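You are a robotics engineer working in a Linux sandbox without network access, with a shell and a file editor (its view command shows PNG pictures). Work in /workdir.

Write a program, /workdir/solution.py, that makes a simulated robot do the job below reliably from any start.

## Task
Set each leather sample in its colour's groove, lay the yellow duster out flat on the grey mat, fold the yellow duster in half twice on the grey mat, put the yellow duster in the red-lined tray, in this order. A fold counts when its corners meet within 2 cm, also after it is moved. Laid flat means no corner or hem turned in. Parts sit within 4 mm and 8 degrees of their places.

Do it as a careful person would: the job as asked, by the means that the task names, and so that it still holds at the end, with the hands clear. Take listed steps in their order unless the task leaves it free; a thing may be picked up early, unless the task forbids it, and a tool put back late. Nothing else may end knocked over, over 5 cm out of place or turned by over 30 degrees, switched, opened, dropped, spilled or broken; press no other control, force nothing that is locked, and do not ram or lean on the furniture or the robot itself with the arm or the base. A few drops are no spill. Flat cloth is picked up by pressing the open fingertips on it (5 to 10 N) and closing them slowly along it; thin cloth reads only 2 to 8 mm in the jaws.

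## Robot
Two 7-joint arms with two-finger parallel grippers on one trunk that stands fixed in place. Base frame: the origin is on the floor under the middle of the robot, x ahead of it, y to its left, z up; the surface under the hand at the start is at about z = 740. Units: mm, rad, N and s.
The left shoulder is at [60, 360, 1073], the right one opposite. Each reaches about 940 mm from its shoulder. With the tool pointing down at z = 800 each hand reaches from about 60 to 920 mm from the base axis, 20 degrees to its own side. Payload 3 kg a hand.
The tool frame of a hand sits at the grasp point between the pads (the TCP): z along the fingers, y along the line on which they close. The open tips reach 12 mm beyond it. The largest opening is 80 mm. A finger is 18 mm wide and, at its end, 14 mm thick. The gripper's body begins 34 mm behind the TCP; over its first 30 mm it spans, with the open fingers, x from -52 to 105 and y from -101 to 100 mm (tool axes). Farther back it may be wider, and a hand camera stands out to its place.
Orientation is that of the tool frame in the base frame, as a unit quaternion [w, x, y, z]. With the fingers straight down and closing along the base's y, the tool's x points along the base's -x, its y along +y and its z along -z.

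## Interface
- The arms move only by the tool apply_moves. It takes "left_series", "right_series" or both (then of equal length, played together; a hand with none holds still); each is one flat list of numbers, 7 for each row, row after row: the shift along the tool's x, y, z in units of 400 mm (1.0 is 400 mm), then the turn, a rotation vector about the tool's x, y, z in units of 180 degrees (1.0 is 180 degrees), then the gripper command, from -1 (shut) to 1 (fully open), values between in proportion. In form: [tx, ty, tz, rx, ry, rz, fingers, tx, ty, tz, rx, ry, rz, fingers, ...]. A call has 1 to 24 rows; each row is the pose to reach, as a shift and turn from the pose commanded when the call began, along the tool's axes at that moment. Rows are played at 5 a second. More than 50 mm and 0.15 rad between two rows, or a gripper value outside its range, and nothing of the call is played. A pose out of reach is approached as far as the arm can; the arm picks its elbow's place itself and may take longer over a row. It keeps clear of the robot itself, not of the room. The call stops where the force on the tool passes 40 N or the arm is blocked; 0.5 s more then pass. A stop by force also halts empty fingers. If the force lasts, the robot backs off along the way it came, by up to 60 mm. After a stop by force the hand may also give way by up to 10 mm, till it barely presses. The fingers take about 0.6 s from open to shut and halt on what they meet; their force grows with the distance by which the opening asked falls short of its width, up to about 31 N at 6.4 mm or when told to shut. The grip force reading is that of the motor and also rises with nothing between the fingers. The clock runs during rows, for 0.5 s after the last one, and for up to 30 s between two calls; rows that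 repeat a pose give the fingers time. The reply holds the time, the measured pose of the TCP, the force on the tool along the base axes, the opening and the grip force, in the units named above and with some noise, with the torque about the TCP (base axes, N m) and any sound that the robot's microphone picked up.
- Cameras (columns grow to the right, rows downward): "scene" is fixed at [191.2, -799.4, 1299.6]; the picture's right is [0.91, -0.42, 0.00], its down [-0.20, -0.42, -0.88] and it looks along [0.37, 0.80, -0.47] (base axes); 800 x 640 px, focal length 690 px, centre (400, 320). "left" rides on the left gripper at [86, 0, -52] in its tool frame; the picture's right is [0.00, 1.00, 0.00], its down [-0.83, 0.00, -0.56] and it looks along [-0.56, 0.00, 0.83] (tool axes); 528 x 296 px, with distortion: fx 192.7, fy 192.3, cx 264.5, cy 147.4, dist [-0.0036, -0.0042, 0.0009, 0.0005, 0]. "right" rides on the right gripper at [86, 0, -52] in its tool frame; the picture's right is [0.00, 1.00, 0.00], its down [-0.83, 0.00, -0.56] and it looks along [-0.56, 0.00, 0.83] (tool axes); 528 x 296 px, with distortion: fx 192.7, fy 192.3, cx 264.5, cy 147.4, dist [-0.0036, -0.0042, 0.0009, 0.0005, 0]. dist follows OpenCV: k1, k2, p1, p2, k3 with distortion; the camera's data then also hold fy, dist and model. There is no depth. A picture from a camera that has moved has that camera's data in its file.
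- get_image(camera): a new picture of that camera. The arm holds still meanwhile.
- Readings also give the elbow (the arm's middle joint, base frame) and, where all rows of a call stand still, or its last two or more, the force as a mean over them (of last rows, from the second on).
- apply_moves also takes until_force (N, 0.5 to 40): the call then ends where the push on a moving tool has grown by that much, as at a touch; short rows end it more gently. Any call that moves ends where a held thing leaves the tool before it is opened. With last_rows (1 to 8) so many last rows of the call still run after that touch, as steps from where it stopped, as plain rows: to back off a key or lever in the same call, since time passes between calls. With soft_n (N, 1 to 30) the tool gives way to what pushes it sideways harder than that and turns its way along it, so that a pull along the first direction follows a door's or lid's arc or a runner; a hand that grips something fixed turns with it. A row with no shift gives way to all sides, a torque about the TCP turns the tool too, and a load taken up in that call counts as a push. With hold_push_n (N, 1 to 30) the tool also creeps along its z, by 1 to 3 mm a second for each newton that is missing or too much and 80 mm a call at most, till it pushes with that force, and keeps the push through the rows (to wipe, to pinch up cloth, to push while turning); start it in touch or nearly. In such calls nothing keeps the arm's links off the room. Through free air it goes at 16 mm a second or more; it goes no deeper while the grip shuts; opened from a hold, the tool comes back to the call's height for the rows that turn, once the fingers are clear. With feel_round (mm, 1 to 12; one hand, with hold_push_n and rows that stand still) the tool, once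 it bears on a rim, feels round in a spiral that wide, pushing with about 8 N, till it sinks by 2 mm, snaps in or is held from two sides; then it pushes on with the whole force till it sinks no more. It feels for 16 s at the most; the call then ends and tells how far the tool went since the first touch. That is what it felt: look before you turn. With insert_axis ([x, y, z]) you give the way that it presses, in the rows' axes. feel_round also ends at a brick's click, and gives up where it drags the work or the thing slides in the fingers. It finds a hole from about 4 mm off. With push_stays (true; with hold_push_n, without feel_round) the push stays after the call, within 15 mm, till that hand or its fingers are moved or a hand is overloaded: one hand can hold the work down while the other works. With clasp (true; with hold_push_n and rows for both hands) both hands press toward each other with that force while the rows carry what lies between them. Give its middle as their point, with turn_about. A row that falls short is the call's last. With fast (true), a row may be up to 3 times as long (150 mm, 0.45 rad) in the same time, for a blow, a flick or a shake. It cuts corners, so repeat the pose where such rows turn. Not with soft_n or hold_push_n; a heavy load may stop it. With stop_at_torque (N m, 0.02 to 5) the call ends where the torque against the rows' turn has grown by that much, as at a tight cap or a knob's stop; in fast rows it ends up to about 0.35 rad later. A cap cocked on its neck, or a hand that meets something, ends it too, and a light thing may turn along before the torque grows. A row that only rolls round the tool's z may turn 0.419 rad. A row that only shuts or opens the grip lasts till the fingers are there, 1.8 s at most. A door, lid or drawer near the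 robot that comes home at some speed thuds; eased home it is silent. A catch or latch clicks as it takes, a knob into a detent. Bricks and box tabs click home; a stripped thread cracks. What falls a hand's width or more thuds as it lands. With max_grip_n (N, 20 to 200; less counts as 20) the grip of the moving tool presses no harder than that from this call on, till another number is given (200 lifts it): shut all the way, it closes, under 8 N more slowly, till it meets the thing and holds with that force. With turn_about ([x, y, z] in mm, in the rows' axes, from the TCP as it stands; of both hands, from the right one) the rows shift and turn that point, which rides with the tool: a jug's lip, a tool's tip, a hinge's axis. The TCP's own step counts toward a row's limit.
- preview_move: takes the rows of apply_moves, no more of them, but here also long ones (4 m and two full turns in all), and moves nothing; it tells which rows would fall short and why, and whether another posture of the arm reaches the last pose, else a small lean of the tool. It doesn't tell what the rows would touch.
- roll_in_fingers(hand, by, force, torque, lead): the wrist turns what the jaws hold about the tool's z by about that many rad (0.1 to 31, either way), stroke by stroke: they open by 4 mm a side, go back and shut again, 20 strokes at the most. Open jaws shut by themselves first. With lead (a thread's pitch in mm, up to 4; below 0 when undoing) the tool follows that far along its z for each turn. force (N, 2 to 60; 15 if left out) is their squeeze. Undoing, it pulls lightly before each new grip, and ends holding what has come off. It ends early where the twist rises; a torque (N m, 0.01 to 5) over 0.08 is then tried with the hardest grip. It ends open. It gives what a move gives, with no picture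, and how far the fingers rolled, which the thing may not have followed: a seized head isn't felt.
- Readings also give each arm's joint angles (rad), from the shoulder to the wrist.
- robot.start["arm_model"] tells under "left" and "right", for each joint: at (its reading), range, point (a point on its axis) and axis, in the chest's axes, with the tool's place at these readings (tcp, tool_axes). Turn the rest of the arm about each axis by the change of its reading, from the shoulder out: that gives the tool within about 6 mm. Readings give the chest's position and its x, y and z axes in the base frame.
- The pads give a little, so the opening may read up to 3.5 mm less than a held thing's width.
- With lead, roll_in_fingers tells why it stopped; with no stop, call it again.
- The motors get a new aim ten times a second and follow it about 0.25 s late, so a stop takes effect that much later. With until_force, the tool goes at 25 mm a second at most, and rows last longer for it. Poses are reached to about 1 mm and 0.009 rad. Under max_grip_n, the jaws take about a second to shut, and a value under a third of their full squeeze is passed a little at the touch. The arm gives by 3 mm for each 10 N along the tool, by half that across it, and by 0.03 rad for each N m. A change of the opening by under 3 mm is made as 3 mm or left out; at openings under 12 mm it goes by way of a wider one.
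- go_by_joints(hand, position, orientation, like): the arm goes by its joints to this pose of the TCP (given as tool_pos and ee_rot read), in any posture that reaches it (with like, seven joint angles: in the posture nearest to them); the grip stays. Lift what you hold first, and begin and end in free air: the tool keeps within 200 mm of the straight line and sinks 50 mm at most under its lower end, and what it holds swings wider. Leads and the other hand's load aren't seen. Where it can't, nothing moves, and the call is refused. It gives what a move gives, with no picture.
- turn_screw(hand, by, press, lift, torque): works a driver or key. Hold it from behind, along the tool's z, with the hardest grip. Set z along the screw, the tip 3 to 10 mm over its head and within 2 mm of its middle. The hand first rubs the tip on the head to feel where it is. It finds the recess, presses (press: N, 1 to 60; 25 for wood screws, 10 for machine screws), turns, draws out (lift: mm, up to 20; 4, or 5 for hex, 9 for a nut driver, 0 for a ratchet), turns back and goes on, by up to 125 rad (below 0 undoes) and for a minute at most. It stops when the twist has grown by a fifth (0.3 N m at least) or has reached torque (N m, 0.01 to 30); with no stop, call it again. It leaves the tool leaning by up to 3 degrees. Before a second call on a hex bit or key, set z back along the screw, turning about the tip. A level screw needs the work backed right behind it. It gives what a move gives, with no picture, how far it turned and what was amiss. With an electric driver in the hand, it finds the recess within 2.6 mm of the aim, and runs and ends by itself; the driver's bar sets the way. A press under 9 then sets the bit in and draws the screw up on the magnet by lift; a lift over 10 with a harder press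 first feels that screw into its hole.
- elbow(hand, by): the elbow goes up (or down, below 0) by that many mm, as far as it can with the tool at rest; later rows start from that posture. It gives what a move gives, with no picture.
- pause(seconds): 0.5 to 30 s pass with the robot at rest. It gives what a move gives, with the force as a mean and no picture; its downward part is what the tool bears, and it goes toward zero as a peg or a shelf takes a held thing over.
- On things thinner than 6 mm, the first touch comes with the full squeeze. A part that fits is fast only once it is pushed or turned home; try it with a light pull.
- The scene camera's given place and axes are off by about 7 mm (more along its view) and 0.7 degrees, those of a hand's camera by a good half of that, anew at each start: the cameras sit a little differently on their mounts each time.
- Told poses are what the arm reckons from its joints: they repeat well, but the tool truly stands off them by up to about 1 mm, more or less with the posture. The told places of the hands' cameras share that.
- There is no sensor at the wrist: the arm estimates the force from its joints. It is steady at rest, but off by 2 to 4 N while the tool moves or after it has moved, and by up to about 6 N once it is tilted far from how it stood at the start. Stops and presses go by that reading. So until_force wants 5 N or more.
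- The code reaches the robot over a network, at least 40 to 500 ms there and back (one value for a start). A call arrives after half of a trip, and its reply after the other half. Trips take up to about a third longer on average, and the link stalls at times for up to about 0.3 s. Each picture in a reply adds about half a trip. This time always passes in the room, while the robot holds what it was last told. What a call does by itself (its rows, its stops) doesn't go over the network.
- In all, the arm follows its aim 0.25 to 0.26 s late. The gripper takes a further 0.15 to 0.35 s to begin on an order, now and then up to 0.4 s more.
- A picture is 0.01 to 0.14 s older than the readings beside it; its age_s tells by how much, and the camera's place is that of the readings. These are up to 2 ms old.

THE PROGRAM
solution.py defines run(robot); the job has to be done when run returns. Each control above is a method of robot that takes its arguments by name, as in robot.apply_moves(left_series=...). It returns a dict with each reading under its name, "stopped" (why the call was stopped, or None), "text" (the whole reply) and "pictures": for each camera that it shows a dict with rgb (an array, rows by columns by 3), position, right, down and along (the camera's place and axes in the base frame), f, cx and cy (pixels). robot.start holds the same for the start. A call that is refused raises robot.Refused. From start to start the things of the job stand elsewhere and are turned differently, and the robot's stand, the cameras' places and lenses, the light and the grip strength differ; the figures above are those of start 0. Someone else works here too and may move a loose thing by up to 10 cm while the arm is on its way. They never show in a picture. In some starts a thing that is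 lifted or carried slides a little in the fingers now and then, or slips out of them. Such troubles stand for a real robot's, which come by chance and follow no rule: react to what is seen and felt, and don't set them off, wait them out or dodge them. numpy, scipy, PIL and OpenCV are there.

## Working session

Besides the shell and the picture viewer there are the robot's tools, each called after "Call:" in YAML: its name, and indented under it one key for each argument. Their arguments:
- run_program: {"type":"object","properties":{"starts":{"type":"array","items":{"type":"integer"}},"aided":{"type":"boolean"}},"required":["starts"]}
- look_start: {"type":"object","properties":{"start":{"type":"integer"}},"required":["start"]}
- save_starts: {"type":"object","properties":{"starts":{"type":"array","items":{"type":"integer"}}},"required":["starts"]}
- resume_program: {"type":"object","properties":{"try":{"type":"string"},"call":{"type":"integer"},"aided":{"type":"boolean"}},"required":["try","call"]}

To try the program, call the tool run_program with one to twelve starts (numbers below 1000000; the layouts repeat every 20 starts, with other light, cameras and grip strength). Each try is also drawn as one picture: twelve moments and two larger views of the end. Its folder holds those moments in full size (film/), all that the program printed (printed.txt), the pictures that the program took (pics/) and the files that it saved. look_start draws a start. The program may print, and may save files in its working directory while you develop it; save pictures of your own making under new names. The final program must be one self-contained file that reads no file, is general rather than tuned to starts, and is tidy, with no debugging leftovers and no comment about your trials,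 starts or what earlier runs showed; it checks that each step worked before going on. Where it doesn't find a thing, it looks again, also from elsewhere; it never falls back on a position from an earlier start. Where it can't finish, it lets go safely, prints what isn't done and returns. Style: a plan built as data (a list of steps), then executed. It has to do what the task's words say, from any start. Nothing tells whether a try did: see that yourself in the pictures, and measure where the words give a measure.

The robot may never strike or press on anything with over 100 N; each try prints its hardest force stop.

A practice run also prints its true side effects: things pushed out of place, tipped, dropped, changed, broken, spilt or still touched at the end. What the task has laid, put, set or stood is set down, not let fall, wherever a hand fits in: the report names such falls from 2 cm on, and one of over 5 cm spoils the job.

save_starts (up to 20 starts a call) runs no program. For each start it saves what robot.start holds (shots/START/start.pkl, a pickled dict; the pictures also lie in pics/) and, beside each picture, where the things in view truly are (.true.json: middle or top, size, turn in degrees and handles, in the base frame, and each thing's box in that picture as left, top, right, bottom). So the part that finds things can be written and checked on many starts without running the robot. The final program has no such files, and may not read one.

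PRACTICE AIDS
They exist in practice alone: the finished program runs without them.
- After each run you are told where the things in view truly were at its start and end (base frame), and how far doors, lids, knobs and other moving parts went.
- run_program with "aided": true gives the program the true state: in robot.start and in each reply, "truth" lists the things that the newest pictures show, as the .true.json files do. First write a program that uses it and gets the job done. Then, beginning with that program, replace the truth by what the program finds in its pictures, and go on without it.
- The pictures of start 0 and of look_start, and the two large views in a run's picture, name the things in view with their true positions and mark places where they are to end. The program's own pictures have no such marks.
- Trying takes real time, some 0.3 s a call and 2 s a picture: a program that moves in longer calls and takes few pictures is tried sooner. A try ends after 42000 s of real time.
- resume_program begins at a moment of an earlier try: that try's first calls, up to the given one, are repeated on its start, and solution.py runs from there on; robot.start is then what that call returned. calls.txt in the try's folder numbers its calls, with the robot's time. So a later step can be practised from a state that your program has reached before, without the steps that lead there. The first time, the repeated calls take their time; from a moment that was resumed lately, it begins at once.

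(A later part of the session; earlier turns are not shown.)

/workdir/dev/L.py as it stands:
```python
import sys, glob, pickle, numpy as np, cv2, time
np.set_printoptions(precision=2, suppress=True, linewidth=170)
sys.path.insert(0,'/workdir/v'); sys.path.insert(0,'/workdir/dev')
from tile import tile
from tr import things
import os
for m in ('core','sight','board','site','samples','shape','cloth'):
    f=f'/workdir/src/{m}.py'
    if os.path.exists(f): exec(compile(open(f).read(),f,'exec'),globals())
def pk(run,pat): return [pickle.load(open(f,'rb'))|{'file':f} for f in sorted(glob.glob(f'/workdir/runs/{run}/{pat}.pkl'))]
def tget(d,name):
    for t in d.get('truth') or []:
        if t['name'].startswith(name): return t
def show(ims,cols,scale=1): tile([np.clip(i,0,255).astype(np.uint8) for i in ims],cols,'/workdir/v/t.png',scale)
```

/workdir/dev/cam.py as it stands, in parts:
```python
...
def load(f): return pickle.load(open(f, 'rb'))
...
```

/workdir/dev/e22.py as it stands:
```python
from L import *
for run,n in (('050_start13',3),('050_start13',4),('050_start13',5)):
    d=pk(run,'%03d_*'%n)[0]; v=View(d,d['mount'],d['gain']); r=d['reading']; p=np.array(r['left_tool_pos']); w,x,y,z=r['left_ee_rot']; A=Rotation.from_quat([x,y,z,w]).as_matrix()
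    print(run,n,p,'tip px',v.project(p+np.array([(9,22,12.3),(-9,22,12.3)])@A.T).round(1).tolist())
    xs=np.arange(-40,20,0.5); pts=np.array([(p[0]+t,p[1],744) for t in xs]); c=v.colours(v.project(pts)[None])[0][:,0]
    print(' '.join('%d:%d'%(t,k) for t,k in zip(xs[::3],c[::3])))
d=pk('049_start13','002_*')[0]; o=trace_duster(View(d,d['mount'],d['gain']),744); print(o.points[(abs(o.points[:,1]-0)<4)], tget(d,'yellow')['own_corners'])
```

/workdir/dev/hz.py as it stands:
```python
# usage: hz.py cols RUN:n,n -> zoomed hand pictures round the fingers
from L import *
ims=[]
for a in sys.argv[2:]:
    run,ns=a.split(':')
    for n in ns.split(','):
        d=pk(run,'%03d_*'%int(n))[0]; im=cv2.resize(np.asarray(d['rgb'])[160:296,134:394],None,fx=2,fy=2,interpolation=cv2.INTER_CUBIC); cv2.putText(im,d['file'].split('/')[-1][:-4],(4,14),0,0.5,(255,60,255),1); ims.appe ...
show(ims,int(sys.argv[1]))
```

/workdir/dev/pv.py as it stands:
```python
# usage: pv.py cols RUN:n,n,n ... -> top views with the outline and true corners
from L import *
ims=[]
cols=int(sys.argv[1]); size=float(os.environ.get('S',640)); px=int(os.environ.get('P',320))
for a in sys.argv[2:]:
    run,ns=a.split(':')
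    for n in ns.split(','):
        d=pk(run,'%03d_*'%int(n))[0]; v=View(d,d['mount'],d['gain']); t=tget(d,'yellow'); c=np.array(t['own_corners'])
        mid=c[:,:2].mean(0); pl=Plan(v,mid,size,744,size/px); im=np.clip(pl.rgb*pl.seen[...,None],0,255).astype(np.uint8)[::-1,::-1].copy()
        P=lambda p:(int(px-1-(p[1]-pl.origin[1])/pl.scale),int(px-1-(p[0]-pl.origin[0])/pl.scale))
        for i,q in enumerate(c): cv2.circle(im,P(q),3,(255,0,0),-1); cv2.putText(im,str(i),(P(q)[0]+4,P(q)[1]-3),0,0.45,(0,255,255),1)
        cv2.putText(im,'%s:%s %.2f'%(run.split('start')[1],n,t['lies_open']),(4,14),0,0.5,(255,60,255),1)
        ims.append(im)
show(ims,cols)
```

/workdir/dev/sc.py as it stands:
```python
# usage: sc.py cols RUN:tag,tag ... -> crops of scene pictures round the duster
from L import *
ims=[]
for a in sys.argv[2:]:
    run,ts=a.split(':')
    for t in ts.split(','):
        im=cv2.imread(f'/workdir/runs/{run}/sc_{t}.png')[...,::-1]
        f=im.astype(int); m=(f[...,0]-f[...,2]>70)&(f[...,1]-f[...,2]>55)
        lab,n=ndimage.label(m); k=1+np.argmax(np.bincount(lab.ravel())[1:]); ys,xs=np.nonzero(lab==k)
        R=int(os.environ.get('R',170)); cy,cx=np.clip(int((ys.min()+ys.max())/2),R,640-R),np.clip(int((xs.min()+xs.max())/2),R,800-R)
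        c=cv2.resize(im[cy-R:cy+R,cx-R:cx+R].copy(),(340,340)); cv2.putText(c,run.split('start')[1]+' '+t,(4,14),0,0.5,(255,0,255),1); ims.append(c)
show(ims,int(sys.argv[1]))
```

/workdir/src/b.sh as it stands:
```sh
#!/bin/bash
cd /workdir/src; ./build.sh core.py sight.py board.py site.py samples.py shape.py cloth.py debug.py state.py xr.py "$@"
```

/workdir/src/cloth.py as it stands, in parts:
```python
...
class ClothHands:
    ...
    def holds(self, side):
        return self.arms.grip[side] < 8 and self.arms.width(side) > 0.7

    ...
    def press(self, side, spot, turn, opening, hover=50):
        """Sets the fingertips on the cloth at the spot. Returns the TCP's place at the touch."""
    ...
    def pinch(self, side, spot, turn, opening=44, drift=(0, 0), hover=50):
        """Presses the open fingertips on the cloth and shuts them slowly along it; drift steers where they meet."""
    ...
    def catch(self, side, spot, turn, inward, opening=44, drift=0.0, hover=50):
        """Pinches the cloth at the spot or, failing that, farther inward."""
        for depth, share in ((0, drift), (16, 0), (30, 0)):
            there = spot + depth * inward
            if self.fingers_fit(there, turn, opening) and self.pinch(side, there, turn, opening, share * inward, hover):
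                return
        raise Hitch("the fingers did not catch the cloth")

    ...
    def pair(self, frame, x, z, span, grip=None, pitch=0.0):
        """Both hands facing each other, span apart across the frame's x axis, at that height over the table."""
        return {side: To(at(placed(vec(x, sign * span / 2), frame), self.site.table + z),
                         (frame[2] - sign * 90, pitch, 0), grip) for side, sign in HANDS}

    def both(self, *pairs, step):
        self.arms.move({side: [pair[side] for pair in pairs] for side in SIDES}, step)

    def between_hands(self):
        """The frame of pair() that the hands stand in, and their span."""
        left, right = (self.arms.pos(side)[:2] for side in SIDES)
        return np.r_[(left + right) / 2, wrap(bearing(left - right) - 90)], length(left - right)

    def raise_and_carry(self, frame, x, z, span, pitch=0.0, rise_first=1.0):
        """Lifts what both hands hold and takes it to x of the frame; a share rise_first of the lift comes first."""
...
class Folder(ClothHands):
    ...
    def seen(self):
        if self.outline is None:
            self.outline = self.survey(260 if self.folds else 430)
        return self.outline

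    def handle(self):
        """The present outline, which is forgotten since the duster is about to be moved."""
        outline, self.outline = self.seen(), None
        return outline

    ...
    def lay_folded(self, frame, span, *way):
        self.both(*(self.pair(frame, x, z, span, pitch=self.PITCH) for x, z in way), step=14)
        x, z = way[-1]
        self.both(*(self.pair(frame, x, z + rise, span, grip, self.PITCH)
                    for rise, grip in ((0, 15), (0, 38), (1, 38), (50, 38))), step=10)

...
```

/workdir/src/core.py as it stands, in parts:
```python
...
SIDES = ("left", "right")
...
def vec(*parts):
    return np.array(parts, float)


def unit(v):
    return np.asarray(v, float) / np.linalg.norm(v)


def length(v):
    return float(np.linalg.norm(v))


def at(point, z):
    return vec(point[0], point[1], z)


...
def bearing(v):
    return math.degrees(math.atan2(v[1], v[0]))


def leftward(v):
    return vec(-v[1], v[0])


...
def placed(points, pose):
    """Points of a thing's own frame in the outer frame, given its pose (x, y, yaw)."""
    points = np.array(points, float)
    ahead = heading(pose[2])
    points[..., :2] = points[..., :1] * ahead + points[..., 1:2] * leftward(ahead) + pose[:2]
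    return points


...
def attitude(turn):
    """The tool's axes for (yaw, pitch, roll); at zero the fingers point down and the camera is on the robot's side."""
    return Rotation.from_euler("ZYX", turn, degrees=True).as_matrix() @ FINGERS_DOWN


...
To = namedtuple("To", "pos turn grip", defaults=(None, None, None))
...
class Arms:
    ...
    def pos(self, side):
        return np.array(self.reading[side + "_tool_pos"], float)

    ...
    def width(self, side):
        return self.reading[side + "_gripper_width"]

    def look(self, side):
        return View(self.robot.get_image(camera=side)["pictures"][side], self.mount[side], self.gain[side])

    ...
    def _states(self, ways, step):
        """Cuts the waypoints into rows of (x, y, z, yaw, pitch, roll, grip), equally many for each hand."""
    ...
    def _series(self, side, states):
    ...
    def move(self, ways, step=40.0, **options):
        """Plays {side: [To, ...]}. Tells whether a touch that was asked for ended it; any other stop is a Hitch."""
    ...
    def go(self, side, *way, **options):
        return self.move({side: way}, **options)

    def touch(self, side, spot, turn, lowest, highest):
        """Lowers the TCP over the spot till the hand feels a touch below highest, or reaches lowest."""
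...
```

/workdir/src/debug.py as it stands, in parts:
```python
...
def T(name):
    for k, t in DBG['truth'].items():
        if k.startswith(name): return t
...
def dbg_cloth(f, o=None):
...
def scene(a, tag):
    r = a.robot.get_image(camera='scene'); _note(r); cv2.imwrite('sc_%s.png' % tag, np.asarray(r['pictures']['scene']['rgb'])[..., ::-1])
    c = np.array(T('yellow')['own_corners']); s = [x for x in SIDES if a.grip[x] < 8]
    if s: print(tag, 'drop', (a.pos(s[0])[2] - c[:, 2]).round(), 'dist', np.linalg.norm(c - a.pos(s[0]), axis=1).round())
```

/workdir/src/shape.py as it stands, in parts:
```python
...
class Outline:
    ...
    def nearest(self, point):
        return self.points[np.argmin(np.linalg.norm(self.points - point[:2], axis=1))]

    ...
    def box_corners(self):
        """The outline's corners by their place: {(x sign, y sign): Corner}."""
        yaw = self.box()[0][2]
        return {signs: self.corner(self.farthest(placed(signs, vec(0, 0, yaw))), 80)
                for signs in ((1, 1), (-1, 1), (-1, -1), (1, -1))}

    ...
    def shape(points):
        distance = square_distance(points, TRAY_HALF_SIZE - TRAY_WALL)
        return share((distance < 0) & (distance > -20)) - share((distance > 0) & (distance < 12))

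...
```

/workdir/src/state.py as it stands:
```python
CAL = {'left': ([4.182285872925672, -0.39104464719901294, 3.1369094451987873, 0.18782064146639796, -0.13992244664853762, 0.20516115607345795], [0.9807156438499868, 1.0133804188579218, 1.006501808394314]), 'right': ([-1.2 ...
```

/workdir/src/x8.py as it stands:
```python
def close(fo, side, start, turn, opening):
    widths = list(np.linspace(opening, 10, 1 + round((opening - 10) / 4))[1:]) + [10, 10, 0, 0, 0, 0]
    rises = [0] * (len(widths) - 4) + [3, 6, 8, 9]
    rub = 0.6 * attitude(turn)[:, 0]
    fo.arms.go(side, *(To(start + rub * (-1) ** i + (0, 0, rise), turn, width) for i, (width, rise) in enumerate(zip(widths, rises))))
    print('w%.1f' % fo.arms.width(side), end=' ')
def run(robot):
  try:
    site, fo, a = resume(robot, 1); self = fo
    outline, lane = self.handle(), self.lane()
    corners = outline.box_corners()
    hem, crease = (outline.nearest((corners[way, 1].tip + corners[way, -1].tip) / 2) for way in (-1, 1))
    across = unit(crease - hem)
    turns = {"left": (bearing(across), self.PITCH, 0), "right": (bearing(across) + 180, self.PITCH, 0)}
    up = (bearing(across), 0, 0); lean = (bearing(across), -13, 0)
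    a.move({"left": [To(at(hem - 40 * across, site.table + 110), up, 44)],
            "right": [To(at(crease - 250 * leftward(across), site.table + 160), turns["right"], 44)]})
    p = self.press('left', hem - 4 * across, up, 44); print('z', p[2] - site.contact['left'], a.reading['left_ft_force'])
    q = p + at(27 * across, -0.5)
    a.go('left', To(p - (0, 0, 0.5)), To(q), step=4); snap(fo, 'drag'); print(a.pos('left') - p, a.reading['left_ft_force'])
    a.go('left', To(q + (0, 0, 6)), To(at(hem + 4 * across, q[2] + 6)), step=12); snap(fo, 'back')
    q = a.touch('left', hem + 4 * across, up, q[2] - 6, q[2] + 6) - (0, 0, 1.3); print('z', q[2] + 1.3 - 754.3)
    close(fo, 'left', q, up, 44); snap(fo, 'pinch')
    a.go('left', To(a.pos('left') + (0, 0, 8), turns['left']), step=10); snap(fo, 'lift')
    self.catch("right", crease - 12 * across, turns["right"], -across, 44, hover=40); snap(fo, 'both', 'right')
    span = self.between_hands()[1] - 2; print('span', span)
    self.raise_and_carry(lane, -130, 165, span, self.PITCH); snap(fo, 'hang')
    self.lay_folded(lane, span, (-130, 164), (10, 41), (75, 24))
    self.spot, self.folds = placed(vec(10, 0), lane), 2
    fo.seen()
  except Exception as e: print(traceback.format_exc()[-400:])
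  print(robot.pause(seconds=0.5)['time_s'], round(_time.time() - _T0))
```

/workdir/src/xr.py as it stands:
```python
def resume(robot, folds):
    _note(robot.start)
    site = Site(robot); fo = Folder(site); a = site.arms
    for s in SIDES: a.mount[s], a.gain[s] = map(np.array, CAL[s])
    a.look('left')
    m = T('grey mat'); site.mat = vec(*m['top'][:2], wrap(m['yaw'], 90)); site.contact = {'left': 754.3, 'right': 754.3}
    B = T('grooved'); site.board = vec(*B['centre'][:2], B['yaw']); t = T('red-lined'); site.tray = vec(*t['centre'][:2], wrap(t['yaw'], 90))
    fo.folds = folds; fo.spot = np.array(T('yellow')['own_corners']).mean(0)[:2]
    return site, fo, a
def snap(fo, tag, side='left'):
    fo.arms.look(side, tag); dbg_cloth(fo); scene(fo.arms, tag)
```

View /workdir/v/t.png

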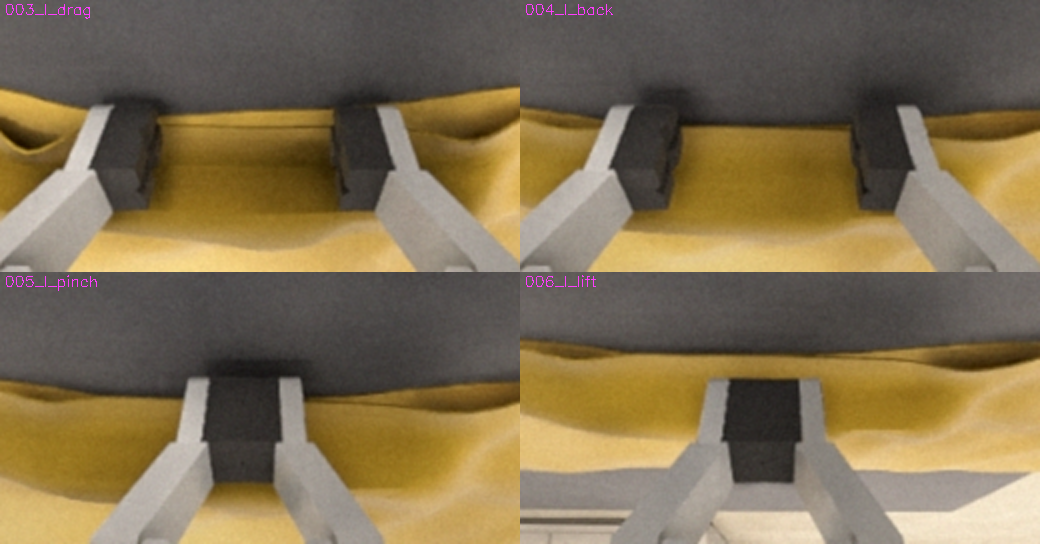

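```bash
cd /workdir/src; python3 - <<'EOF'
s=open('x8.py').read()
s=s.replace("hem - 4 * across, up, 44","hem + 16 * across, up, 44").replace("at(27 * across, -0.5)","at(26 * across, -1)").replace("hem + 4 * across","hem + 5 * across")
s=s.replace("close(fo, 'left', q, up, 44); snap(fo, 'pinch')","close(fo, 'left', q, up, 44); snap(fo, 'pinch'); assert fo.holds('left')")
open('x8.py','w').write(s)
EOF
./b.sh x8.py
```

```text
built
```

Call:
resume_program:
  try: "046_start13"
  call: 131
  aided: true

```text
start 13: the program ran to its end; ended at 360 s after 38 calls; force stops 0; side effects: none; picture: runs/051_start13/film.png
truly, at the start (base frame, mm): grooved sample board middle [350.0, -280.0, 748.0], turned 75.0 degrees; tan leather sample middle [614.0, -340.0, 745.0], turned -93.0 degrees; black leather sample middle [512.0, -381.0, 745.0], turned -87.0 degrees; red leather sample middle [638.0, -387.0, 745.0], turned -76.0 degrees; teal leather sample middle [519.0, -248.0, 747.0], turned 5.0 degrees; brown studded leather sample middle [637.0, -441.0, 745.0], turned -74.0 degrees; silver glitter leather sample middle [499.0, -322.0, 745.0], turned -89.0 degrees; pink glitter leather sample middle [606.0, -272.0, 745.0], turned 128.0 degrees; yellow duster middle [657.0, 306.0, 757.0], its own corners [[749.0, 354.0, 741.0], [752.0, 270.0, 741.0], [562.0, 304.0, 742.0], [643.0, 391.0, 741.0]], 26% lying open; grey mat top [467.0, -40.0, 742.0], turned 90.0 degrees; cloth tray top [369.0, 273.0, 744.0], turned -94.0 degrees; sample leaflet middle [813.0, -261.0, 873.0], turned -88.0 degrees; red-lined tray middle [369.0, 273.0, 752.0], turned -94.0 degrees; folded teal t-shirt middle [423.0, -602.0, 771.0], turned -89.0 degrees
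truly, at the end (base frame, mm): grooved sample board middle [350.0, -280.0, 748.0], turned 75.0 degrees; tan leather sample middle [614.0, -340.0, 745.0], turned -93.0 degrees; black leather sample middle [512.0, -381.0, 745.0], turned -87.0 degrees; red leather sample middle [638.0, -387.0, 745.0], turned -76.0 degrees; teal leather sample middle [519.0, -248.0, 747.0], turned 5.0 degrees; brown studded leather sample middle [637.0, -441.0, 745.0], turned -74.0 degrees; silver glitter leather sample middle [499.0, -322.0, 745.0], turned -89.0 degrees; pink glitter leather sample middle [606.0, -272.0, 745.0], turned 128.0 degrees; yellow duster middle [483.0, -4.0, 747.0], its own corners [[412.0, 69.0, 747.0], [409.0, 54.0, 743.0], [430.0, 67.0, 743.0], [412.0, 67.0, 748.0]], 27% lying open; grey mat top [467.0, -40.0, 742.0], turned 90.0 degrees; cloth tray top [369.0, 273.0, 744.0], turned -94.0 degrees; folded teal t-shirt middle [423.0, -602.0, 771.0], turned -89.0 degrees; folded teal t-shirt middle [426.0, -598.0, 750.0], turned -91.0 degrees; red-lined tray middle [369.0, 273.0, 752.0], turned -94.0 degrees; blue-lined tray middle [632.0, -605.0, 750.0], turned -90.0 degrees; sample leaflet middle [813.0, -261.0, 873.0], turned -88.0 degrees
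[2 t304 open 0.50 cov 0.49 box 150 299@-23,39 dent 3 fl 4 3 6 1 z 1 1 2 1 gaps 2 8]
z 2.1000000000000227 [1.9, 2.6, 1.0]
[3 t317 open 0.51 z 2 1 2 2 gaps 10 15]
[24.9  1.1 -0.5] [-1.0, 0.5, 4.9]
[4 t319 open 0.51 z 1 1 2 2 gaps 10 15]
z 1.3000000000000682
w2.0 [5 t324 open 0.48 z 1 1 2 1 gaps 6 11]
pinch drop [20. 20. 19. 20.] dist [133. 133. 129. 122.]
[6 t326 open 0.48 z 1 1 2 1 gaps 5 10]
lift drop [28. 28. 27. 28.] dist [132. 132. 130. 123.]
z2.9 w3.1 [7 t334 open 0.44 z 1 1 2 2 gaps 5 10]
both drop [28. 28. 27. 27.] dist [131. 133. 131. 121.]
span 131.00635323171596
[8 t339 open 0.08 z 22 22 35 30 gaps 3 15 16 28 30 38]
hang drop [141. 141. 128. 133.] dist [141. 141. 132. 133.]
untwist [2.836, -0.922, -2.004, 1.688, -0.548, 1.363, 0.983] [0.508, 0.518, 0.089, 1.707, 0.185, 1.262, 0.506] None
[9 t358 open 0.27 cov 0.25 box 154 151@15,35 dent 3 fl 3 2 4 1 z 5 1 1 6 gaps 2 14 16 19 19 25]
359.6 100
```

```bash
cd /workdir/dev; python3 hz.py 2 051_start13:3,4,5,6; cp ../v/t.png ../v/t1.png; R=90 python3 sc.py 3 051_start13:pinch,both,hang; cp ../v/t.png ../v/t2.png; S=240 P=480 python3 pv.py 1 051_start13:9; python3 -c "
import cv2,numpy as np
a=cv2.imread('/workdir/v/t2.png');b=cv2.imread('/workdir/v/t.png');b=cv2.resize(b,(a.shape[0],a.shape[0]));cv2.imwrite('/workdir/v/t.png',np.hstack([a,b]))"
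```

```text
(no output)
```

View /workdir/v/t1.png

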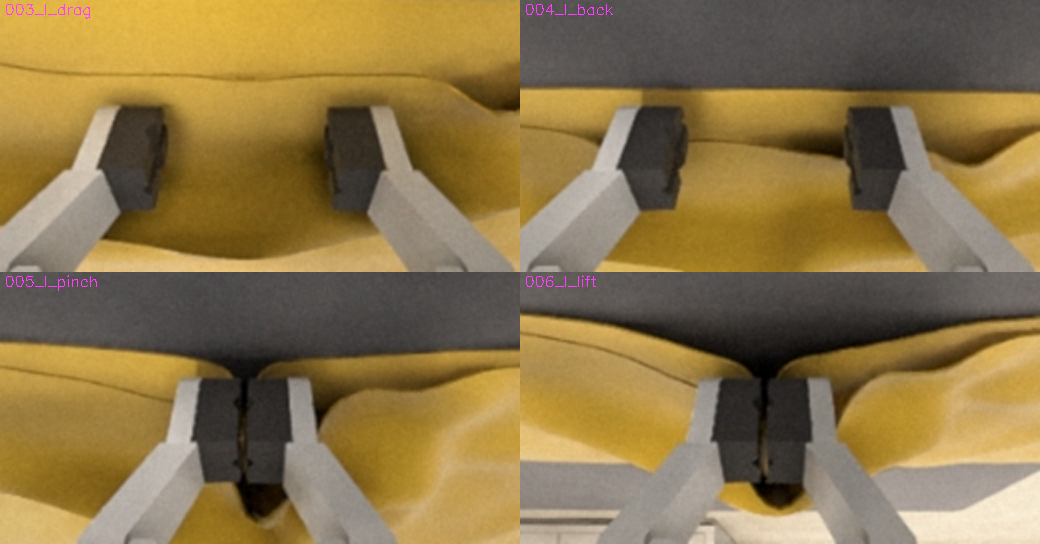

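View /workdir/v/t.png

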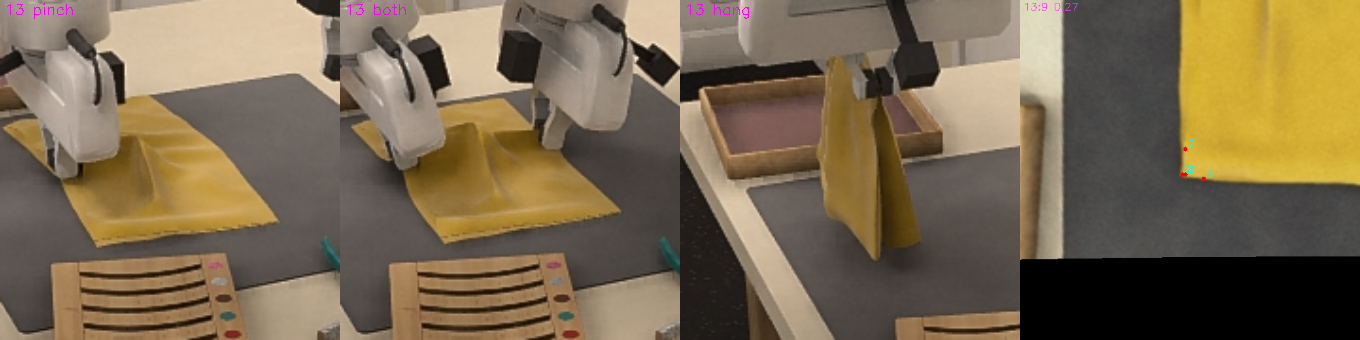

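```bash
cd /workdir/src; python3 - <<'EOF'
s=open('x8.py').read()
i=s.index("    p = self.press"); j=s.index("    a.go('left', To(a.pos('left') + (0, 0, 8)")
s=s[:i]+'''    p = self.press('left', hem + 14 * across, up, 44); print('z', p[2] - site.contact['left'], a.reading['left_ft_force'])
    q = p - (0, 0, DEPTH)
    a.go('left', To(q), To(q + (0, 0, 0.01)), To(q), step=2); print('z', a.pos('left')[2] - site.contact['left'], a.reading['left_ft_force'])
    widths = list(np.linspace(44, 10, 10)[1:]) + [10, 10]
    ds = [DEPTH] * 7 + [DEPTH * 0.7, DEPTH * 0.4, 1, 1]
    rub = 0.6 * attitude(up)[:, 0]
    a._states_ = 1
    way = [To(p + rub * (-1) ** i - (0, 0, d), up, w) for i, (w, d) in enumerate(zip(widths + [0] * 4, ds + [-2, -5, -7, -8]))]
    s0 = a._states({'left': way}, 40)['left']
    a.go('left', To(p + (0, 0, 0.3))); a.go('left', To(q), To(q + rub), *way)
    print('w', a.width('left')); snap(fo, 'pinch'); assert fo.holds('left') and max(gaps()[:2]) < 17
'''+s[j:]
s='''DEPTH = 6.0
def gaps():
    c = np.array(T('yellow')['own_corners']); return sorted(round(length(c[i] - c[j])) for i, j in ((0, 3), (1, 2), (0, 1), (2, 3), (0, 2), (1, 3)))
'''+s
open('x8.py','w').write(s)
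EOF
./b.sh x8.py
```

```text
built
```

Call:
resume_program:
  try: "046_start13"
  call: 131
  aided: true

```text
start 13: the program ran to its end; ended at 320 s after 14 calls; force stops 1, the hardest at 67 N; side effects: duster is still touched; picture: runs/052_start13/film.png
truly, at the start (base frame, mm): grooved sample board middle [350.0, -280.0, 748.0], turned 75.0 degrees; tan leather sample middle [614.0, -340.0, 745.0], turned -93.0 degrees; black leather sample middle [512.0, -381.0, 745.0], turned -87.0 degrees; red leather sample middle [638.0, -387.0, 745.0], turned -76.0 degrees; teal leather sample middle [519.0, -248.0, 747.0], turned 5.0 degrees; brown studded leather sample middle [637.0, -441.0, 745.0], turned -74.0 degrees; silver glitter leather sample middle [499.0, -322.0, 745.0], turned -89.0 degrees; pink glitter leather sample middle [606.0, -272.0, 745.0], turned 128.0 degrees; yellow duster middle [657.0, 306.0, 757.0], its own corners [[749.0, 354.0, 741.0], [752.0, 270.0, 741.0], [562.0, 304.0, 742.0], [643.0, 391.0, 741.0]], 26% lying open; grey mat top [467.0, -40.0, 742.0], turned 90.0 degrees; cloth tray top [369.0, 273.0, 744.0], turned -94.0 degrees; sample leaflet middle [813.0, -261.0, 873.0], turned -88.0 degrees; red-lined tray middle [369.0, 273.0, 752.0], turned -94.0 degrees; folded teal t-shirt middle [423.0, -602.0, 771.0], turned -89.0 degrees
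truly, at the end (base frame, mm): grooved sample board middle [350.0, -280.0, 748.0], turned 75.0 degrees; tan leather sample middle [614.0, -340.0, 745.0], turned -93.0 degrees; black leather sample middle [512.0, -381.0, 745.0], turned -87.0 degrees; red leather sample middle [638.0, -387.0, 745.0], turned -76.0 degrees; teal leather sample middle [519.0, -248.0, 747.0], turned 5.0 degrees; brown studded leather sample middle [637.0, -441.0, 745.0], turned -74.0 degrees; silver glitter leather sample middle [499.0, -322.0, 745.0], turned -89.0 degrees; pink glitter leather sample middle [606.0, -272.0, 745.0], turned 128.0 degrees; yellow duster middle [440.0, -1.0, 744.0], its own corners [[376.0, -151.0, 743.0], [370.0, 146.0, 743.0], [370.0, 143.0, 744.0], [371.0, -145.0, 743.0]], 50% lying open; grey mat top [467.0, -40.0, 742.0], turned 90.0 degrees; cloth tray top [369.0, 273.0, 744.0], turned -94.0 degrees; red-lined tray middle [369.0, 273.0, 752.0], turned -94.0 degrees; sample leaflet middle [813.0, -261.0, 873.0], turned -88.0 degrees; folded teal t-shirt middle [423.0, -602.0, 771.0], turned -89.0 degrees; folded teal t-shirt middle [426.0, -598.0, 750.0], turned -91.0 degrees; blue-lined tray middle [632.0, -605.0, 750.0], turned -90.0 degrees
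[2 t304 open 0.50 cov 0.49 box 150 298@-23,39 dent 3 fl 3 3 6 0 z 1 1 2 1 gaps 2 8]
z 2.1000000000000227 [1.7, 2.0, 0.5]
z 1.8000000000000682 [1.1, 0.7, 5.3]
STOP 318.8 ['go:261', 'run:1819', '<module>:75', '_run_code:88'] stopped in row 3 (left hand): the force on the tool passed its limit at 67 N (the readings are from after the 
n self.move({side: way}, **options)
           ~~~~~~~~~^^^^^^^^^^^^^^^^^^^^^^^^
  File "solution.py", line 1717, in move
    r = _move(self, ways, *a, **k)
  File "solution.py", line 257, in move
    raise Hitch(stopped)
<run_path>.Hitch: stopped in row 3 (left hand): the force on the tool passed its limit at 67 N (the readings are from after the stop); the commanded pose is now the measured one

319.9 24
```

```bash
cd /workdir/src; python3 - <<'EOF'
s=open('x8.py').read()
i=s.index("    q = p - (0, 0, DEPTH)"); j=s.index("    print('w', a.width")
s=s[:i]+'''    rub = 0.4 * attitude(up)[:, 0]
    widths = [44] * 6 + list(np.linspace(44, 10, 10)[1:]) + [10, 10]
    a.go('left', *[To(p + rub * (-1) ** i, up, w) for i, w in enumerate(widths)], hold_push_n=PUSH)
    print('z', a.pos('left')[2] - site.contact['left'], a.reading['left_ft_force'], a.width('left'), a.reading['text'][:200])
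    p = a.pos('left')
    a.go('left', *[To(p + rub * (-1) ** i + (0, 0, r), up, 0) for i, r in enumerate((4, 8, 11, 12))])
'''+s[j:]
s=s.replace("DEPTH = 6.0","PUSH = 18")
open('x8.py','w').write(s)
EOF
./b.sh x8.py
```

```text
built
```

Call:
resume_program:
  try: "046_start13"
  call: 131
  aided: true

```text
start 13: the program ran to its end; ended at 318 s after 12 calls; force stops 1, the hardest at 59 N; side effects: duster is still touched; picture: runs/053_start13/film.png
truly, at the start (base frame, mm): grooved sample board middle [350.0, -280.0, 748.0], turned 75.0 degrees; tan leather sample middle [614.0, -340.0, 745.0], turned -93.0 degrees; black leather sample middle [512.0, -381.0, 745.0], turned -87.0 degrees; red leather sample middle [638.0, -387.0, 745.0], turned -76.0 degrees; teal leather sample middle [519.0, -248.0, 747.0], turned 5.0 degrees; brown studded leather sample middle [637.0, -441.0, 745.0], turned -74.0 degrees; silver glitter leather sample middle [499.0, -322.0, 745.0], turned -89.0 degrees; pink glitter leather sample middle [606.0, -272.0, 745.0], turned 128.0 degrees; yellow duster middle [657.0, 306.0, 757.0], its own corners [[749.0, 354.0, 741.0], [752.0, 270.0, 741.0], [562.0, 304.0, 742.0], [643.0, 391.0, 741.0]], 26% lying open; grey mat top [467.0, -40.0, 742.0], turned 90.0 degrees; cloth tray top [369.0, 273.0, 744.0], turned -94.0 degrees; sample leaflet middle [813.0, -261.0, 873.0], turned -88.0 degrees; red-lined tray middle [369.0, 273.0, 752.0], turned -94.0 degrees; folded teal t-shirt middle [423.0, -602.0, 771.0], turned -89.0 degrees
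truly, at the end (base frame, mm): grooved sample board middle [350.0, -280.0, 748.0], turned 75.0 degrees; tan leather sample middle [614.0, -340.0, 745.0], turned -93.0 degrees; black leather sample middle [512.0, -381.0, 745.0], turned -87.0 degrees; red leather sample middle [638.0, -387.0, 745.0], turned -76.0 degrees; teal leather sample middle [519.0, -248.0, 747.0], turned 5.0 degrees; brown studded leather sample middle [637.0, -441.0, 745.0], turned -74.0 degrees; silver glitter leather sample middle [499.0, -322.0, 745.0], turned -89.0 degrees; pink glitter leather sample middle [606.0, -272.0, 745.0], turned 128.0 degrees; yellow duster middle [440.0, 0.0, 744.0], its own corners [[376.0, -151.0, 743.0], [370.0, 146.0, 743.0], [369.0, 140.0, 743.0], [369.0, -141.0, 743.0]], 50% lying open; grey mat top [467.0, -40.0, 742.0], turned 90.0 degrees; cloth tray top [369.0, 273.0, 744.0], turned -94.0 degrees; red-lined tray middle [369.0, 273.0, 752.0], turned -94.0 degrees; sample leaflet middle [813.0, -261.0, 873.0], turned -88.0 degrees; folded teal t-shirt middle [423.0, -602.0, 771.0], turned -89.0 degrees; folded teal t-shirt middle [426.0, -598.0, 750.0], turned -91.0 degrees; blue-lined tray middle [632.0, -605.0, 750.0], turned -90.0 degrees
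[2 t304 open 0.50 cov 0.49 box 150 299@-23,39 dent 3 fl 4 3 6 1 z 1 1 2 1 gaps 2 8]
z 2.400000000000091 [2.1, 1.8, -0.4]
STOP 316.7 ['go:261', 'run:1813', '<module>:75', '_run_code:88'] stopped in row 7 (left hand): the force on the tool passed its limit at 59 N (the readings are from after the 
n self.move({side: way}, **options)
           ~~~~~~~~~^^^^^^^^^^^^^^^^^^^^^^^^
  File "solution.py", line 1717, in move
    r = _move(self, ways, *a, **k)
  File "solution.py", line 257, in move
    raise Hitch(stopped)
<run_path>.Hitch: stopped in row 7 (left hand): the force on the tool passed its limit at 59 N (the readings are from after the stop); the commanded pose is now the measured one

318.2 21
```

```bash
cd /workdir/src; cat >> xr.py <<'EOF'
def gaps():
    c = np.array(T('yellow')['own_corners']); return sorted(round(length(c[i] - c[j])) for i, j in ((0, 3), (1, 2), (0, 1), (2, 3), (0, 2), (1, 3)))
def rel():
    c = np.array(T('yellow')['own_corners']); print('   rel', (c - c.mean(0)).round().astype(int).tolist())
def snap(fo, tag, side='left', sc=False):
    fo.arms.look(side, tag); print(tag, end=' '); dbg_cloth(fo)
    if sc: scene(fo.arms, tag)
EOF
cat > x8.py <<'EOF'
def run(robot):
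  try:
    site, fo, a = resume(robot, 1); self = fo
    outline, lane = self.handle(), self.lane()
    corners = outline.box_corners()
    hem, crease = (outline.nearest((corners[way, 1].tip + corners[way, -1].tip) / 2) for way in (-1, 1))
    across = unit(crease - hem); hem, crease = hem - 3 * leftward(across), crease - 3 * leftward(across)
    turns = {"left": (bearing(across), self.PITCH, 0), "right": (bearing(across) + 180, self.PITCH, 0)}
    up = (bearing(across), 0, 0)
    a.move({"left": [To(at(hem - 40 * across, site.table + 110), up, 44)],
            "right": [To(at(crease - 250 * leftward(across), site.table + 160), turns["right"], 44)]})
    p = self.press('left', hem + 14 * across, up, 44)
    q = p + at(19 * across, -1)
    a.go('left', To(p - (0, 0, 1)), To(q), To(q + (0, 0, 6)), step=4)
    a.go('left', To(at(hem + 2 * across, q[2] + 6))); snap(fo, 'back')
    ok = self.pinch('left', hem + 2 * across, up, 44, hover=0); snap(fo, 'pinch'); assert ok and gaps()[1] < 17
    a.go('left', To(a.pos('left') + (0, 0, 6), turns['left']), step=10)
    self.catch("right", crease - 7 * across, turns["right"], -across, 44, hover=40); snap(fo, 'both', 'right')
    span = self.between_hands()[1] - 2; print('span', span)
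    self.raise_and_carry(lane, -130, 165, span, self.PITCH); snap(fo, 'hang', sc=True); rel()
    self.lay_folded(lane, span, (-130, 164), (10, 41), (75, 24))
    self.spot, self.folds = placed(vec(10, 0), lane), 2
    fo.seen(); rel()
  except Exception as e: print(traceback.format_exc()[-400:])
  print(robot.pause(seconds=0.5)['time_s'], round(_time.time() - _T0))
EOF
./b.sh x8.py
```

```text
built
```

Call:
resume_program:
  try: "046_start13"
  call: 131
  aided: true

```text
start 13: the program ran to its end; ended at 326 s after 18 calls; force stops 0; side effects: duster is still touched; picture: runs/054_start13/film.png
truly, at the start (base frame, mm): grooved sample board middle [350.0, -280.0, 748.0], turned 75.0 degrees; tan leather sample middle [614.0, -340.0, 745.0], turned -93.0 degrees; black leather sample middle [512.0, -381.0, 745.0], turned -87.0 degrees; red leather sample middle [638.0, -387.0, 745.0], turned -76.0 degrees; teal leather sample middle [519.0, -248.0, 747.0], turned 5.0 degrees; brown studded leather sample middle [637.0, -441.0, 745.0], turned -74.0 degrees; silver glitter leather sample middle [499.0, -322.0, 745.0], turned -89.0 degrees; pink glitter leather sample middle [606.0, -272.0, 745.0], turned 128.0 degrees; yellow duster middle [657.0, 306.0, 757.0], its own corners [[749.0, 354.0, 741.0], [752.0, 270.0, 741.0], [562.0, 304.0, 742.0], [643.0, 391.0, 741.0]], 26% lying open; grey mat top [467.0, -40.0, 742.0], turned 90.0 degrees; cloth tray top [369.0, 273.0, 744.0], turned -94.0 degrees; sample leaflet middle [813.0, -261.0, 873.0], turned -88.0 degrees; red-lined tray middle [369.0, 273.0, 752.0], turned -94.0 degrees; folded teal t-shirt middle [423.0, -602.0, 771.0], turned -89.0 degrees
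truly, at the end (base frame, mm): grooved sample board middle [350.0, -280.0, 748.0], turned 75.0 degrees; tan leather sample middle [614.0, -340.0, 745.0], turned -93.0 degrees; black leather sample middle [512.0, -381.0, 745.0], turned -87.0 degrees; red leather sample middle [638.0, -387.0, 745.0], turned -76.0 degrees; teal leather sample middle [519.0, -248.0, 747.0], turned 5.0 degrees; brown studded leather sample middle [637.0, -441.0, 745.0], turned -74.0 degrees; silver glitter leather sample middle [499.0, -322.0, 745.0], turned -89.0 degrees; pink glitter leather sample middle [606.0, -272.0, 745.0], turned 128.0 degrees; yellow duster middle [441.0, -1.0, 745.0], its own corners [[376.0, -151.0, 745.0], [370.0, 146.0, 743.0], [364.0, 125.0, 743.0], [369.0, -129.0, 743.0]], 51% lying open; grey mat top [467.0, -40.0, 742.0], turned 90.0 degrees; red-lined tray middle [369.0, 273.0, 752.0], turned -94.0 degrees; sample leaflet middle [813.0, -261.0, 873.0], turned -88.0 degrees; folded teal t-shirt middle [423.0, -602.0, 771.0], turned -89.0 degrees; folded teal t-shirt middle [426.0, -598.0, 750.0], turned -91.0 degrees; blue-lined tray middle [632.0, -605.0, 750.0], turned -90.0 degrees
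[2 t304 open 0.50 cov 0.50 box 151 299@-23,39 dent 3 fl 4 4 6 1 z 1 1 2 1 gaps 2 8]
back [3 t318 open 0.51 z 1 1 2 2 gaps 7 10]
z2.0 w2.0 pinch [4 t325 open 0.51 z 3 1 1 1 gaps 22 23]
Traceback (most recent call last):
  File "solution.py", line 1812, in run
    ok = self.pinch('left', hem + 2 * across, up, 44, hover=0); snap(fo, 'pinch'); assert ok and gaps()[1] < 17
                                                                                          ^^^^^^^^^^^^^^^^^^^^^
AssertionError

326.0 32
```

```bash
cd /workdir/dev; python3 hz.py 2 054_start13:3,4 051_start13:4,5; sed -i "s/for run,n in .*/for run,n in (('054_start13',3),('051_start13',4)):/" e22.py; python3 e22.py | head -4
```

```text
054_start13 3 [371.4  -3.8 760.8] tip px [[300.1, 208.0], [296.5, 229.7]]
-40:80 -38:81 -37:78 -35:76 -34:78 -32:78 -31:83 -29:83 -28:83 -26:82 -25:81 -23:78 -22:79 -20:81 -19:82 -17:81 -16:82 -14:81 -13:80 -11:79 -10:79 -8:77 -7:76 -5:70 -4:86 -2:163 -1:183 0:182 2:177 3:174 5:162 6:151 8:136 9:128 11:155 12:159 14:157 15:157 17:159 18:157
051_start13 4 [374.   -0.5 760.7] tip px [[300.3, 207.2], [296.7, 229.0]]
-40:78 -38:81 -37:80 -35:79 -34:82 -32:79 -31:78 -29:79 -28:79 -26:79 -25:79 -23:81 -22:77 -20:80 -19:81 -17:80 -16:77 -14:79 -13:78 -11:78 -10:77 -8:75 -7:79 -5:146 -4:194 -2:194 -1:187 0:181 2:178 3:176 5:173 6:166 8:161 9:155 11:148 12:141 14:126 15:114 17:106 18:97
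```

View /workdir/v/t.png

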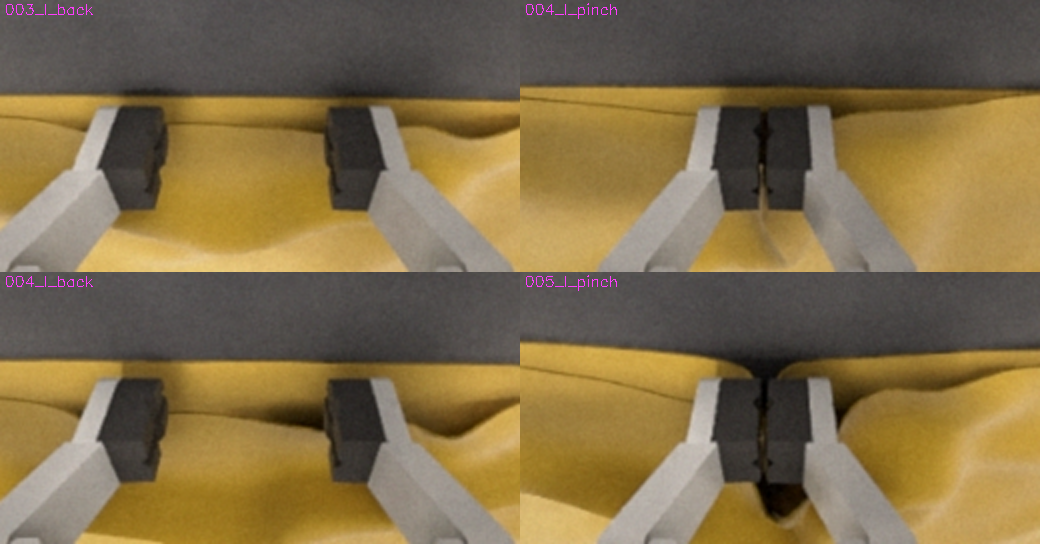

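```bash
cd /workdir/src; python3 - <<'EOF'
s=open('x8.py').read()
i=s.index("    q = p + at(19"); j=s.index("    a.go('left', To(a.pos('left') + (0, 0, 6)")
s=s[:i]+'''    q = p + at(17 * across, -1)
    a.go('left', To(p - (0, 0, 1)), To(q), To(q + (0, 0, 7)), step=4)
    a.go('left', To(at(hem - 12 * across, q[2] + 7)), To(at(hem - 12 * across, p[2] + 0.3)), To(at(hem + 2 * across, p[2] + 0.3)), step=5); snap(fo, 'back')
    print('z', p[2] - 754.3, a.pos('left')[2] - 754.3)
    start = a.touch('left', hem + 2 * across, up, p[2] - 6, p[2] + 5) - (0, 0, 1); print('z', start[2] + 1 - 754.3)
    widths = list(np.linspace(44, 10, 9)[1:]) + [10, 10, 0, 0, 0, 0]; rises = [0] * (len(widths) - 4) + [3, 6, 8, 9]; rub = 0.6 * attitude(up)[:, 0]
    a.go('left', *(To(start + rub * (-1) ** i + (0, 0, rise), up, width) for i, (width, rise) in enumerate(zip(widths, rises))))
    print('w', a.width('left')); snap(fo, 'pinch'); assert fo.holds('left') and gaps()[1] < 17
'''+s[j:]
open('x8.py','w').write(s)
EOF
./b.sh x8.py
```

```text
built
```

Call:
resume_program:
  try: "046_start13"
  call: 131
  aided: true

```text
start 13: the program ran to its end; ended at 361 s after 31 calls; force stops 0; side effects: none; picture: runs/055_start13/film.png
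truly, at the start (base frame, mm): grooved sample board middle [350.0, -280.0, 748.0], turned 75.0 degrees; tan leather sample middle [614.0, -340.0, 745.0], turned -93.0 degrees; black leather sample middle [512.0, -381.0, 745.0], turned -87.0 degrees; red leather sample middle [638.0, -387.0, 745.0], turned -76.0 degrees; teal leather sample middle [519.0, -248.0, 747.0], turned 5.0 degrees; brown studded leather sample middle [637.0, -441.0, 745.0], turned -74.0 degrees; silver glitter leather sample middle [499.0, -322.0, 745.0], turned -89.0 degrees; pink glitter leather sample middle [606.0, -272.0, 745.0], turned 128.0 degrees; yellow duster middle [657.0, 306.0, 757.0], its own corners [[749.0, 354.0, 741.0], [752.0, 270.0, 741.0], [562.0, 304.0, 742.0], [643.0, 391.0, 741.0]], 26% lying open; grey mat top [467.0, -40.0, 742.0], turned 90.0 degrees; cloth tray top [369.0, 273.0, 744.0], turned -94.0 degrees; sample leaflet middle [813.0, -261.0, 873.0], turned -88.0 degrees; red-lined tray middle [369.0, 273.0, 752.0], turned -94.0 degrees; folded teal t-shirt middle [423.0, -602.0, 771.0], turned -89.0 degrees
truly, at the end (base frame, mm): grooved sample board middle [350.0, -280.0, 748.0], turned 75.0 degrees; tan leather sample middle [614.0, -340.0, 745.0], turned -93.0 degrees; black leather sample middle [512.0, -381.0, 745.0], turned -87.0 degrees; red leather sample middle [638.0, -387.0, 745.0], turned -76.0 degrees; teal leather sample middle [519.0, -248.0, 747.0], turned 5.0 degrees; brown studded leather sample middle [637.0, -441.0, 745.0], turned -74.0 degrees; silver glitter leather sample middle [499.0, -322.0, 745.0], turned -89.0 degrees; pink glitter leather sample middle [606.0, -272.0, 745.0], turned 128.0 degrees; yellow duster middle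 [483.0, -2.0, 746.0], its own corners [[411.0, 68.0, 744.0], [413.0, 67.0, 743.0], [422.0, 64.0, 743.0], [418.0, 70.0, 744.0]], 26% lying open; grey mat top [467.0, -40.0, 742.0], turned 90.0 degrees; cloth tray top [369.0, 273.0, 744.0], turned -94.0 degrees; folded teal t-shirt middle [423.0, -602.0, 771.0], turned -89.0 degrees; folded teal t-shirt middle [426.0, -598.0, 750.0], turned -91.0 degrees; red-lined tray middle [369.0, 273.0, 752.0], turned -94.0 degrees; blue-lined tray middle [632.0, -605.0, 750.0], turned -90.0 degrees; sample leaflet middle [813.0, -261.0, 873.0], turned -88.0 degrees
[2 t304 open 0.50 cov 0.50 box 150 300@-23,39 dent 3 fl 4 3 7 1 z 1 1 2 1 gaps 2 8]
back [3 t321 open 0.51 z 1 1 2 1 gaps 6 10]
z 2.0 2.7000000000000455
z 1.2000000000000455
w 2.0
pinch [4 t325 open 0.49 z 1 1 2 1 gaps 5 8]
z2.3 w2.7 both [5 t334 open 0.45 z 1 1 2 2 gaps 5 8]
span 139.31560423392742
hang [6 t340 open 0.08 z 23 22 28 36 gaps 10 14 16 17 24 25]
hang drop [140. 141. 135. 127.] dist [140. 141. 136. 127.]
   rel [[-8, 4, -4], [-1, -2, -5], [13, -8, 1], [-5, 6, 9]]
untwist [2.838, -0.923, -2.005, 1.682, -0.543, 1.368, 0.974] [0.508, 0.52, 0.087, 1.703, 0.19, 1.269, 0.503] None
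[7 t359 open 0.26 cov 0.25 box 154 148@18,37 dent 4 fl 5 5 2 1 z 2 1 1 2 gaps 2 6 7 7 9 12]
   rel [[-5, 1, 0], [-3, 0, 0], [6, -3, 0], [2, 3, 0]]
360.5 119
```

```bash
cd /workdir; tail -5 runs/055_start13/calls.txt; python3 - <<'EOF'
import json,glob
for s in range(20):
    d=json.load(open(glob.glob(f'/workdir/shots/{s}/pics/*scene.true.json')[0]))
    d=d if isinstance(d,list) else d.get('things',d)
    o={}
    for t in d:
        n=t['name']
        if n.startswith(('grey mat','red-lined','grooved')): o[n[:4]]=([round(x) for x in (t.get('centre') or t.get('top'))[:2]],round(t['yaw']))
    print(s,o)
EOF
```

```text
158 351.2 s apply_moves
159 354.4 s apply_moves
160 359.2 s go_by_joints
161 359.3 s get_image
162 360.5 s pause
0 {'groo': ([410, -253], -92), 'grey': ([517, 60], 90), 'red-': ([435, 366], -92)}
1 {'groo': ([433, -259], -90), 'grey': ([567, 60], 90), 'red-': ([470, 390], -90)}
2 {'groo': ([391, -242], -99), 'grey': ([517, 10], 90), 'red-': ([435, 311], -92)}
3 {'groo': ([460, -303], -86), 'grey': ([567, 10], 90), 'red-': ([484, 319], -88)}
4 {'groo': ([403, -454], -87), 'grey': ([517, -140], 90), 'red-': ([435, 183], -90)}
5 {'groo': ([435, -215], 81), 'grey': ([567, 10], 90), 'red-': ([486, 311], -88)}
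6 {'groo': ([345, -317], -80), 'grey': ([467, -90], 90), 'red-': ([387, 206], -91)}
7 {'groo': ([370, -308], -90), 'grey': ([467, 10], 90), 'red-': ([377, 334], -91)}
8 {'groo': ([512, -200], 109), 'grey': ([617, 10], 90), 'red-': ([532, 339], -91)}
9 {'groo': ([339, -302], -90), 'grey': ([467, 10], 90), 'red-': ([387, 308], -91)}
10 {'groo': ([372, -301], -89), 'grey': ([467, 10], 90), 'red-': ([368, 325], -90)}
11 {'groo': ([393, -356], -93), 'grey': ([517, -40], 90), 'red-': ([418, 291], -90)}
12 {'groo': ([358, -151], 107), 'grey': ([467, 60], 90), 'red-': ([373, 380], -86)}
13 {'groo': ([350, -280], 75), 'grey': ([467, -40], 90), 'red-': ([369, 273], -94)}
14 {'groo': ([437, -406], -86), 'grey': ([567, -90], 90), 'red-': ([478, 209], -91)}
15 {'groo': ([483, -407], -92), 'grey': ([567, -90], 90), 'red-': ([480, 243], -90)}
16 {'groo': ([436, -349], -99), 'grey': ([567, -40], 90), 'red-': ([476, 278], -97)}
17 {'groo': ([455, -207], 109), 'grey': ([567, 10], 90), 'red-': ([481, 327], -85)}
18 {'groo': ([447, -352], -90), 'grey': ([567, -40], 90), 'red-': ([477, 287], -89)}
19 {'groo': ([427, -250], -98), 'grey': ([517, 60], 90), 'red-': ([439, 370], -90)}
```

```bash
cd /workdir/src; cat > x9.py <<'EOF'
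def prev(a, fo, pairs, tag):
    ways = {s: [p[s] for p in pairs] for s in SIDES}
    st = a._states(ways, 60)
    idx = np.unique(np.linspace(0, len(st['left']) - 1, 24).round().astype(int))
    r = a.robot.preview_move(**{s + '_series': a._series(s, [st[s][i] for i in idx]) for s in SIDES})
    print(tag, len(idx), r['text'][:330].replace('\n', ' '))
def run(robot):
  try:
    site, fo, a = resume(robot, 2); self = fo
    lane = fo.lane(); P = fo.PITCH
    a.move({s: [p._replace(pos=p.pos + (0, 0, 0))] for s, p in fo.pair(lane, 0, 200, 330, 38, P).items()})
    fo.both(fo.pair(lane, 0, 200, 132, 38, P), step=40)
    for tray in ((373, 380, 0), (387, 206, 0)):
        t = vec(*tray)
        prev(a, fo, [fo.pair(t, x, z, 132, pitch=P) for x, z in ((-85, 190), (-80, 150), (52, 28))], 'fwd %s' % (tray,))
        prev(a, fo, [fo.pair(t, x, z, 132, pitch=P) for x, z in ((85, 190), (80, 150), (-52, 28))], 'back')
        prev(a, fo, [fo.pair(t, x, z, 132, pitch=-22) for x, z in ((-85, 190), (-80, 150))], 'fwd22')
  except Exception as e: print(traceback.format_exc()[-400:])
  print(robot.pause(seconds=0.5)['time_s'], round(_time.time() - _T0))
EOF
./b.sh x9.py
```

```text
built
```

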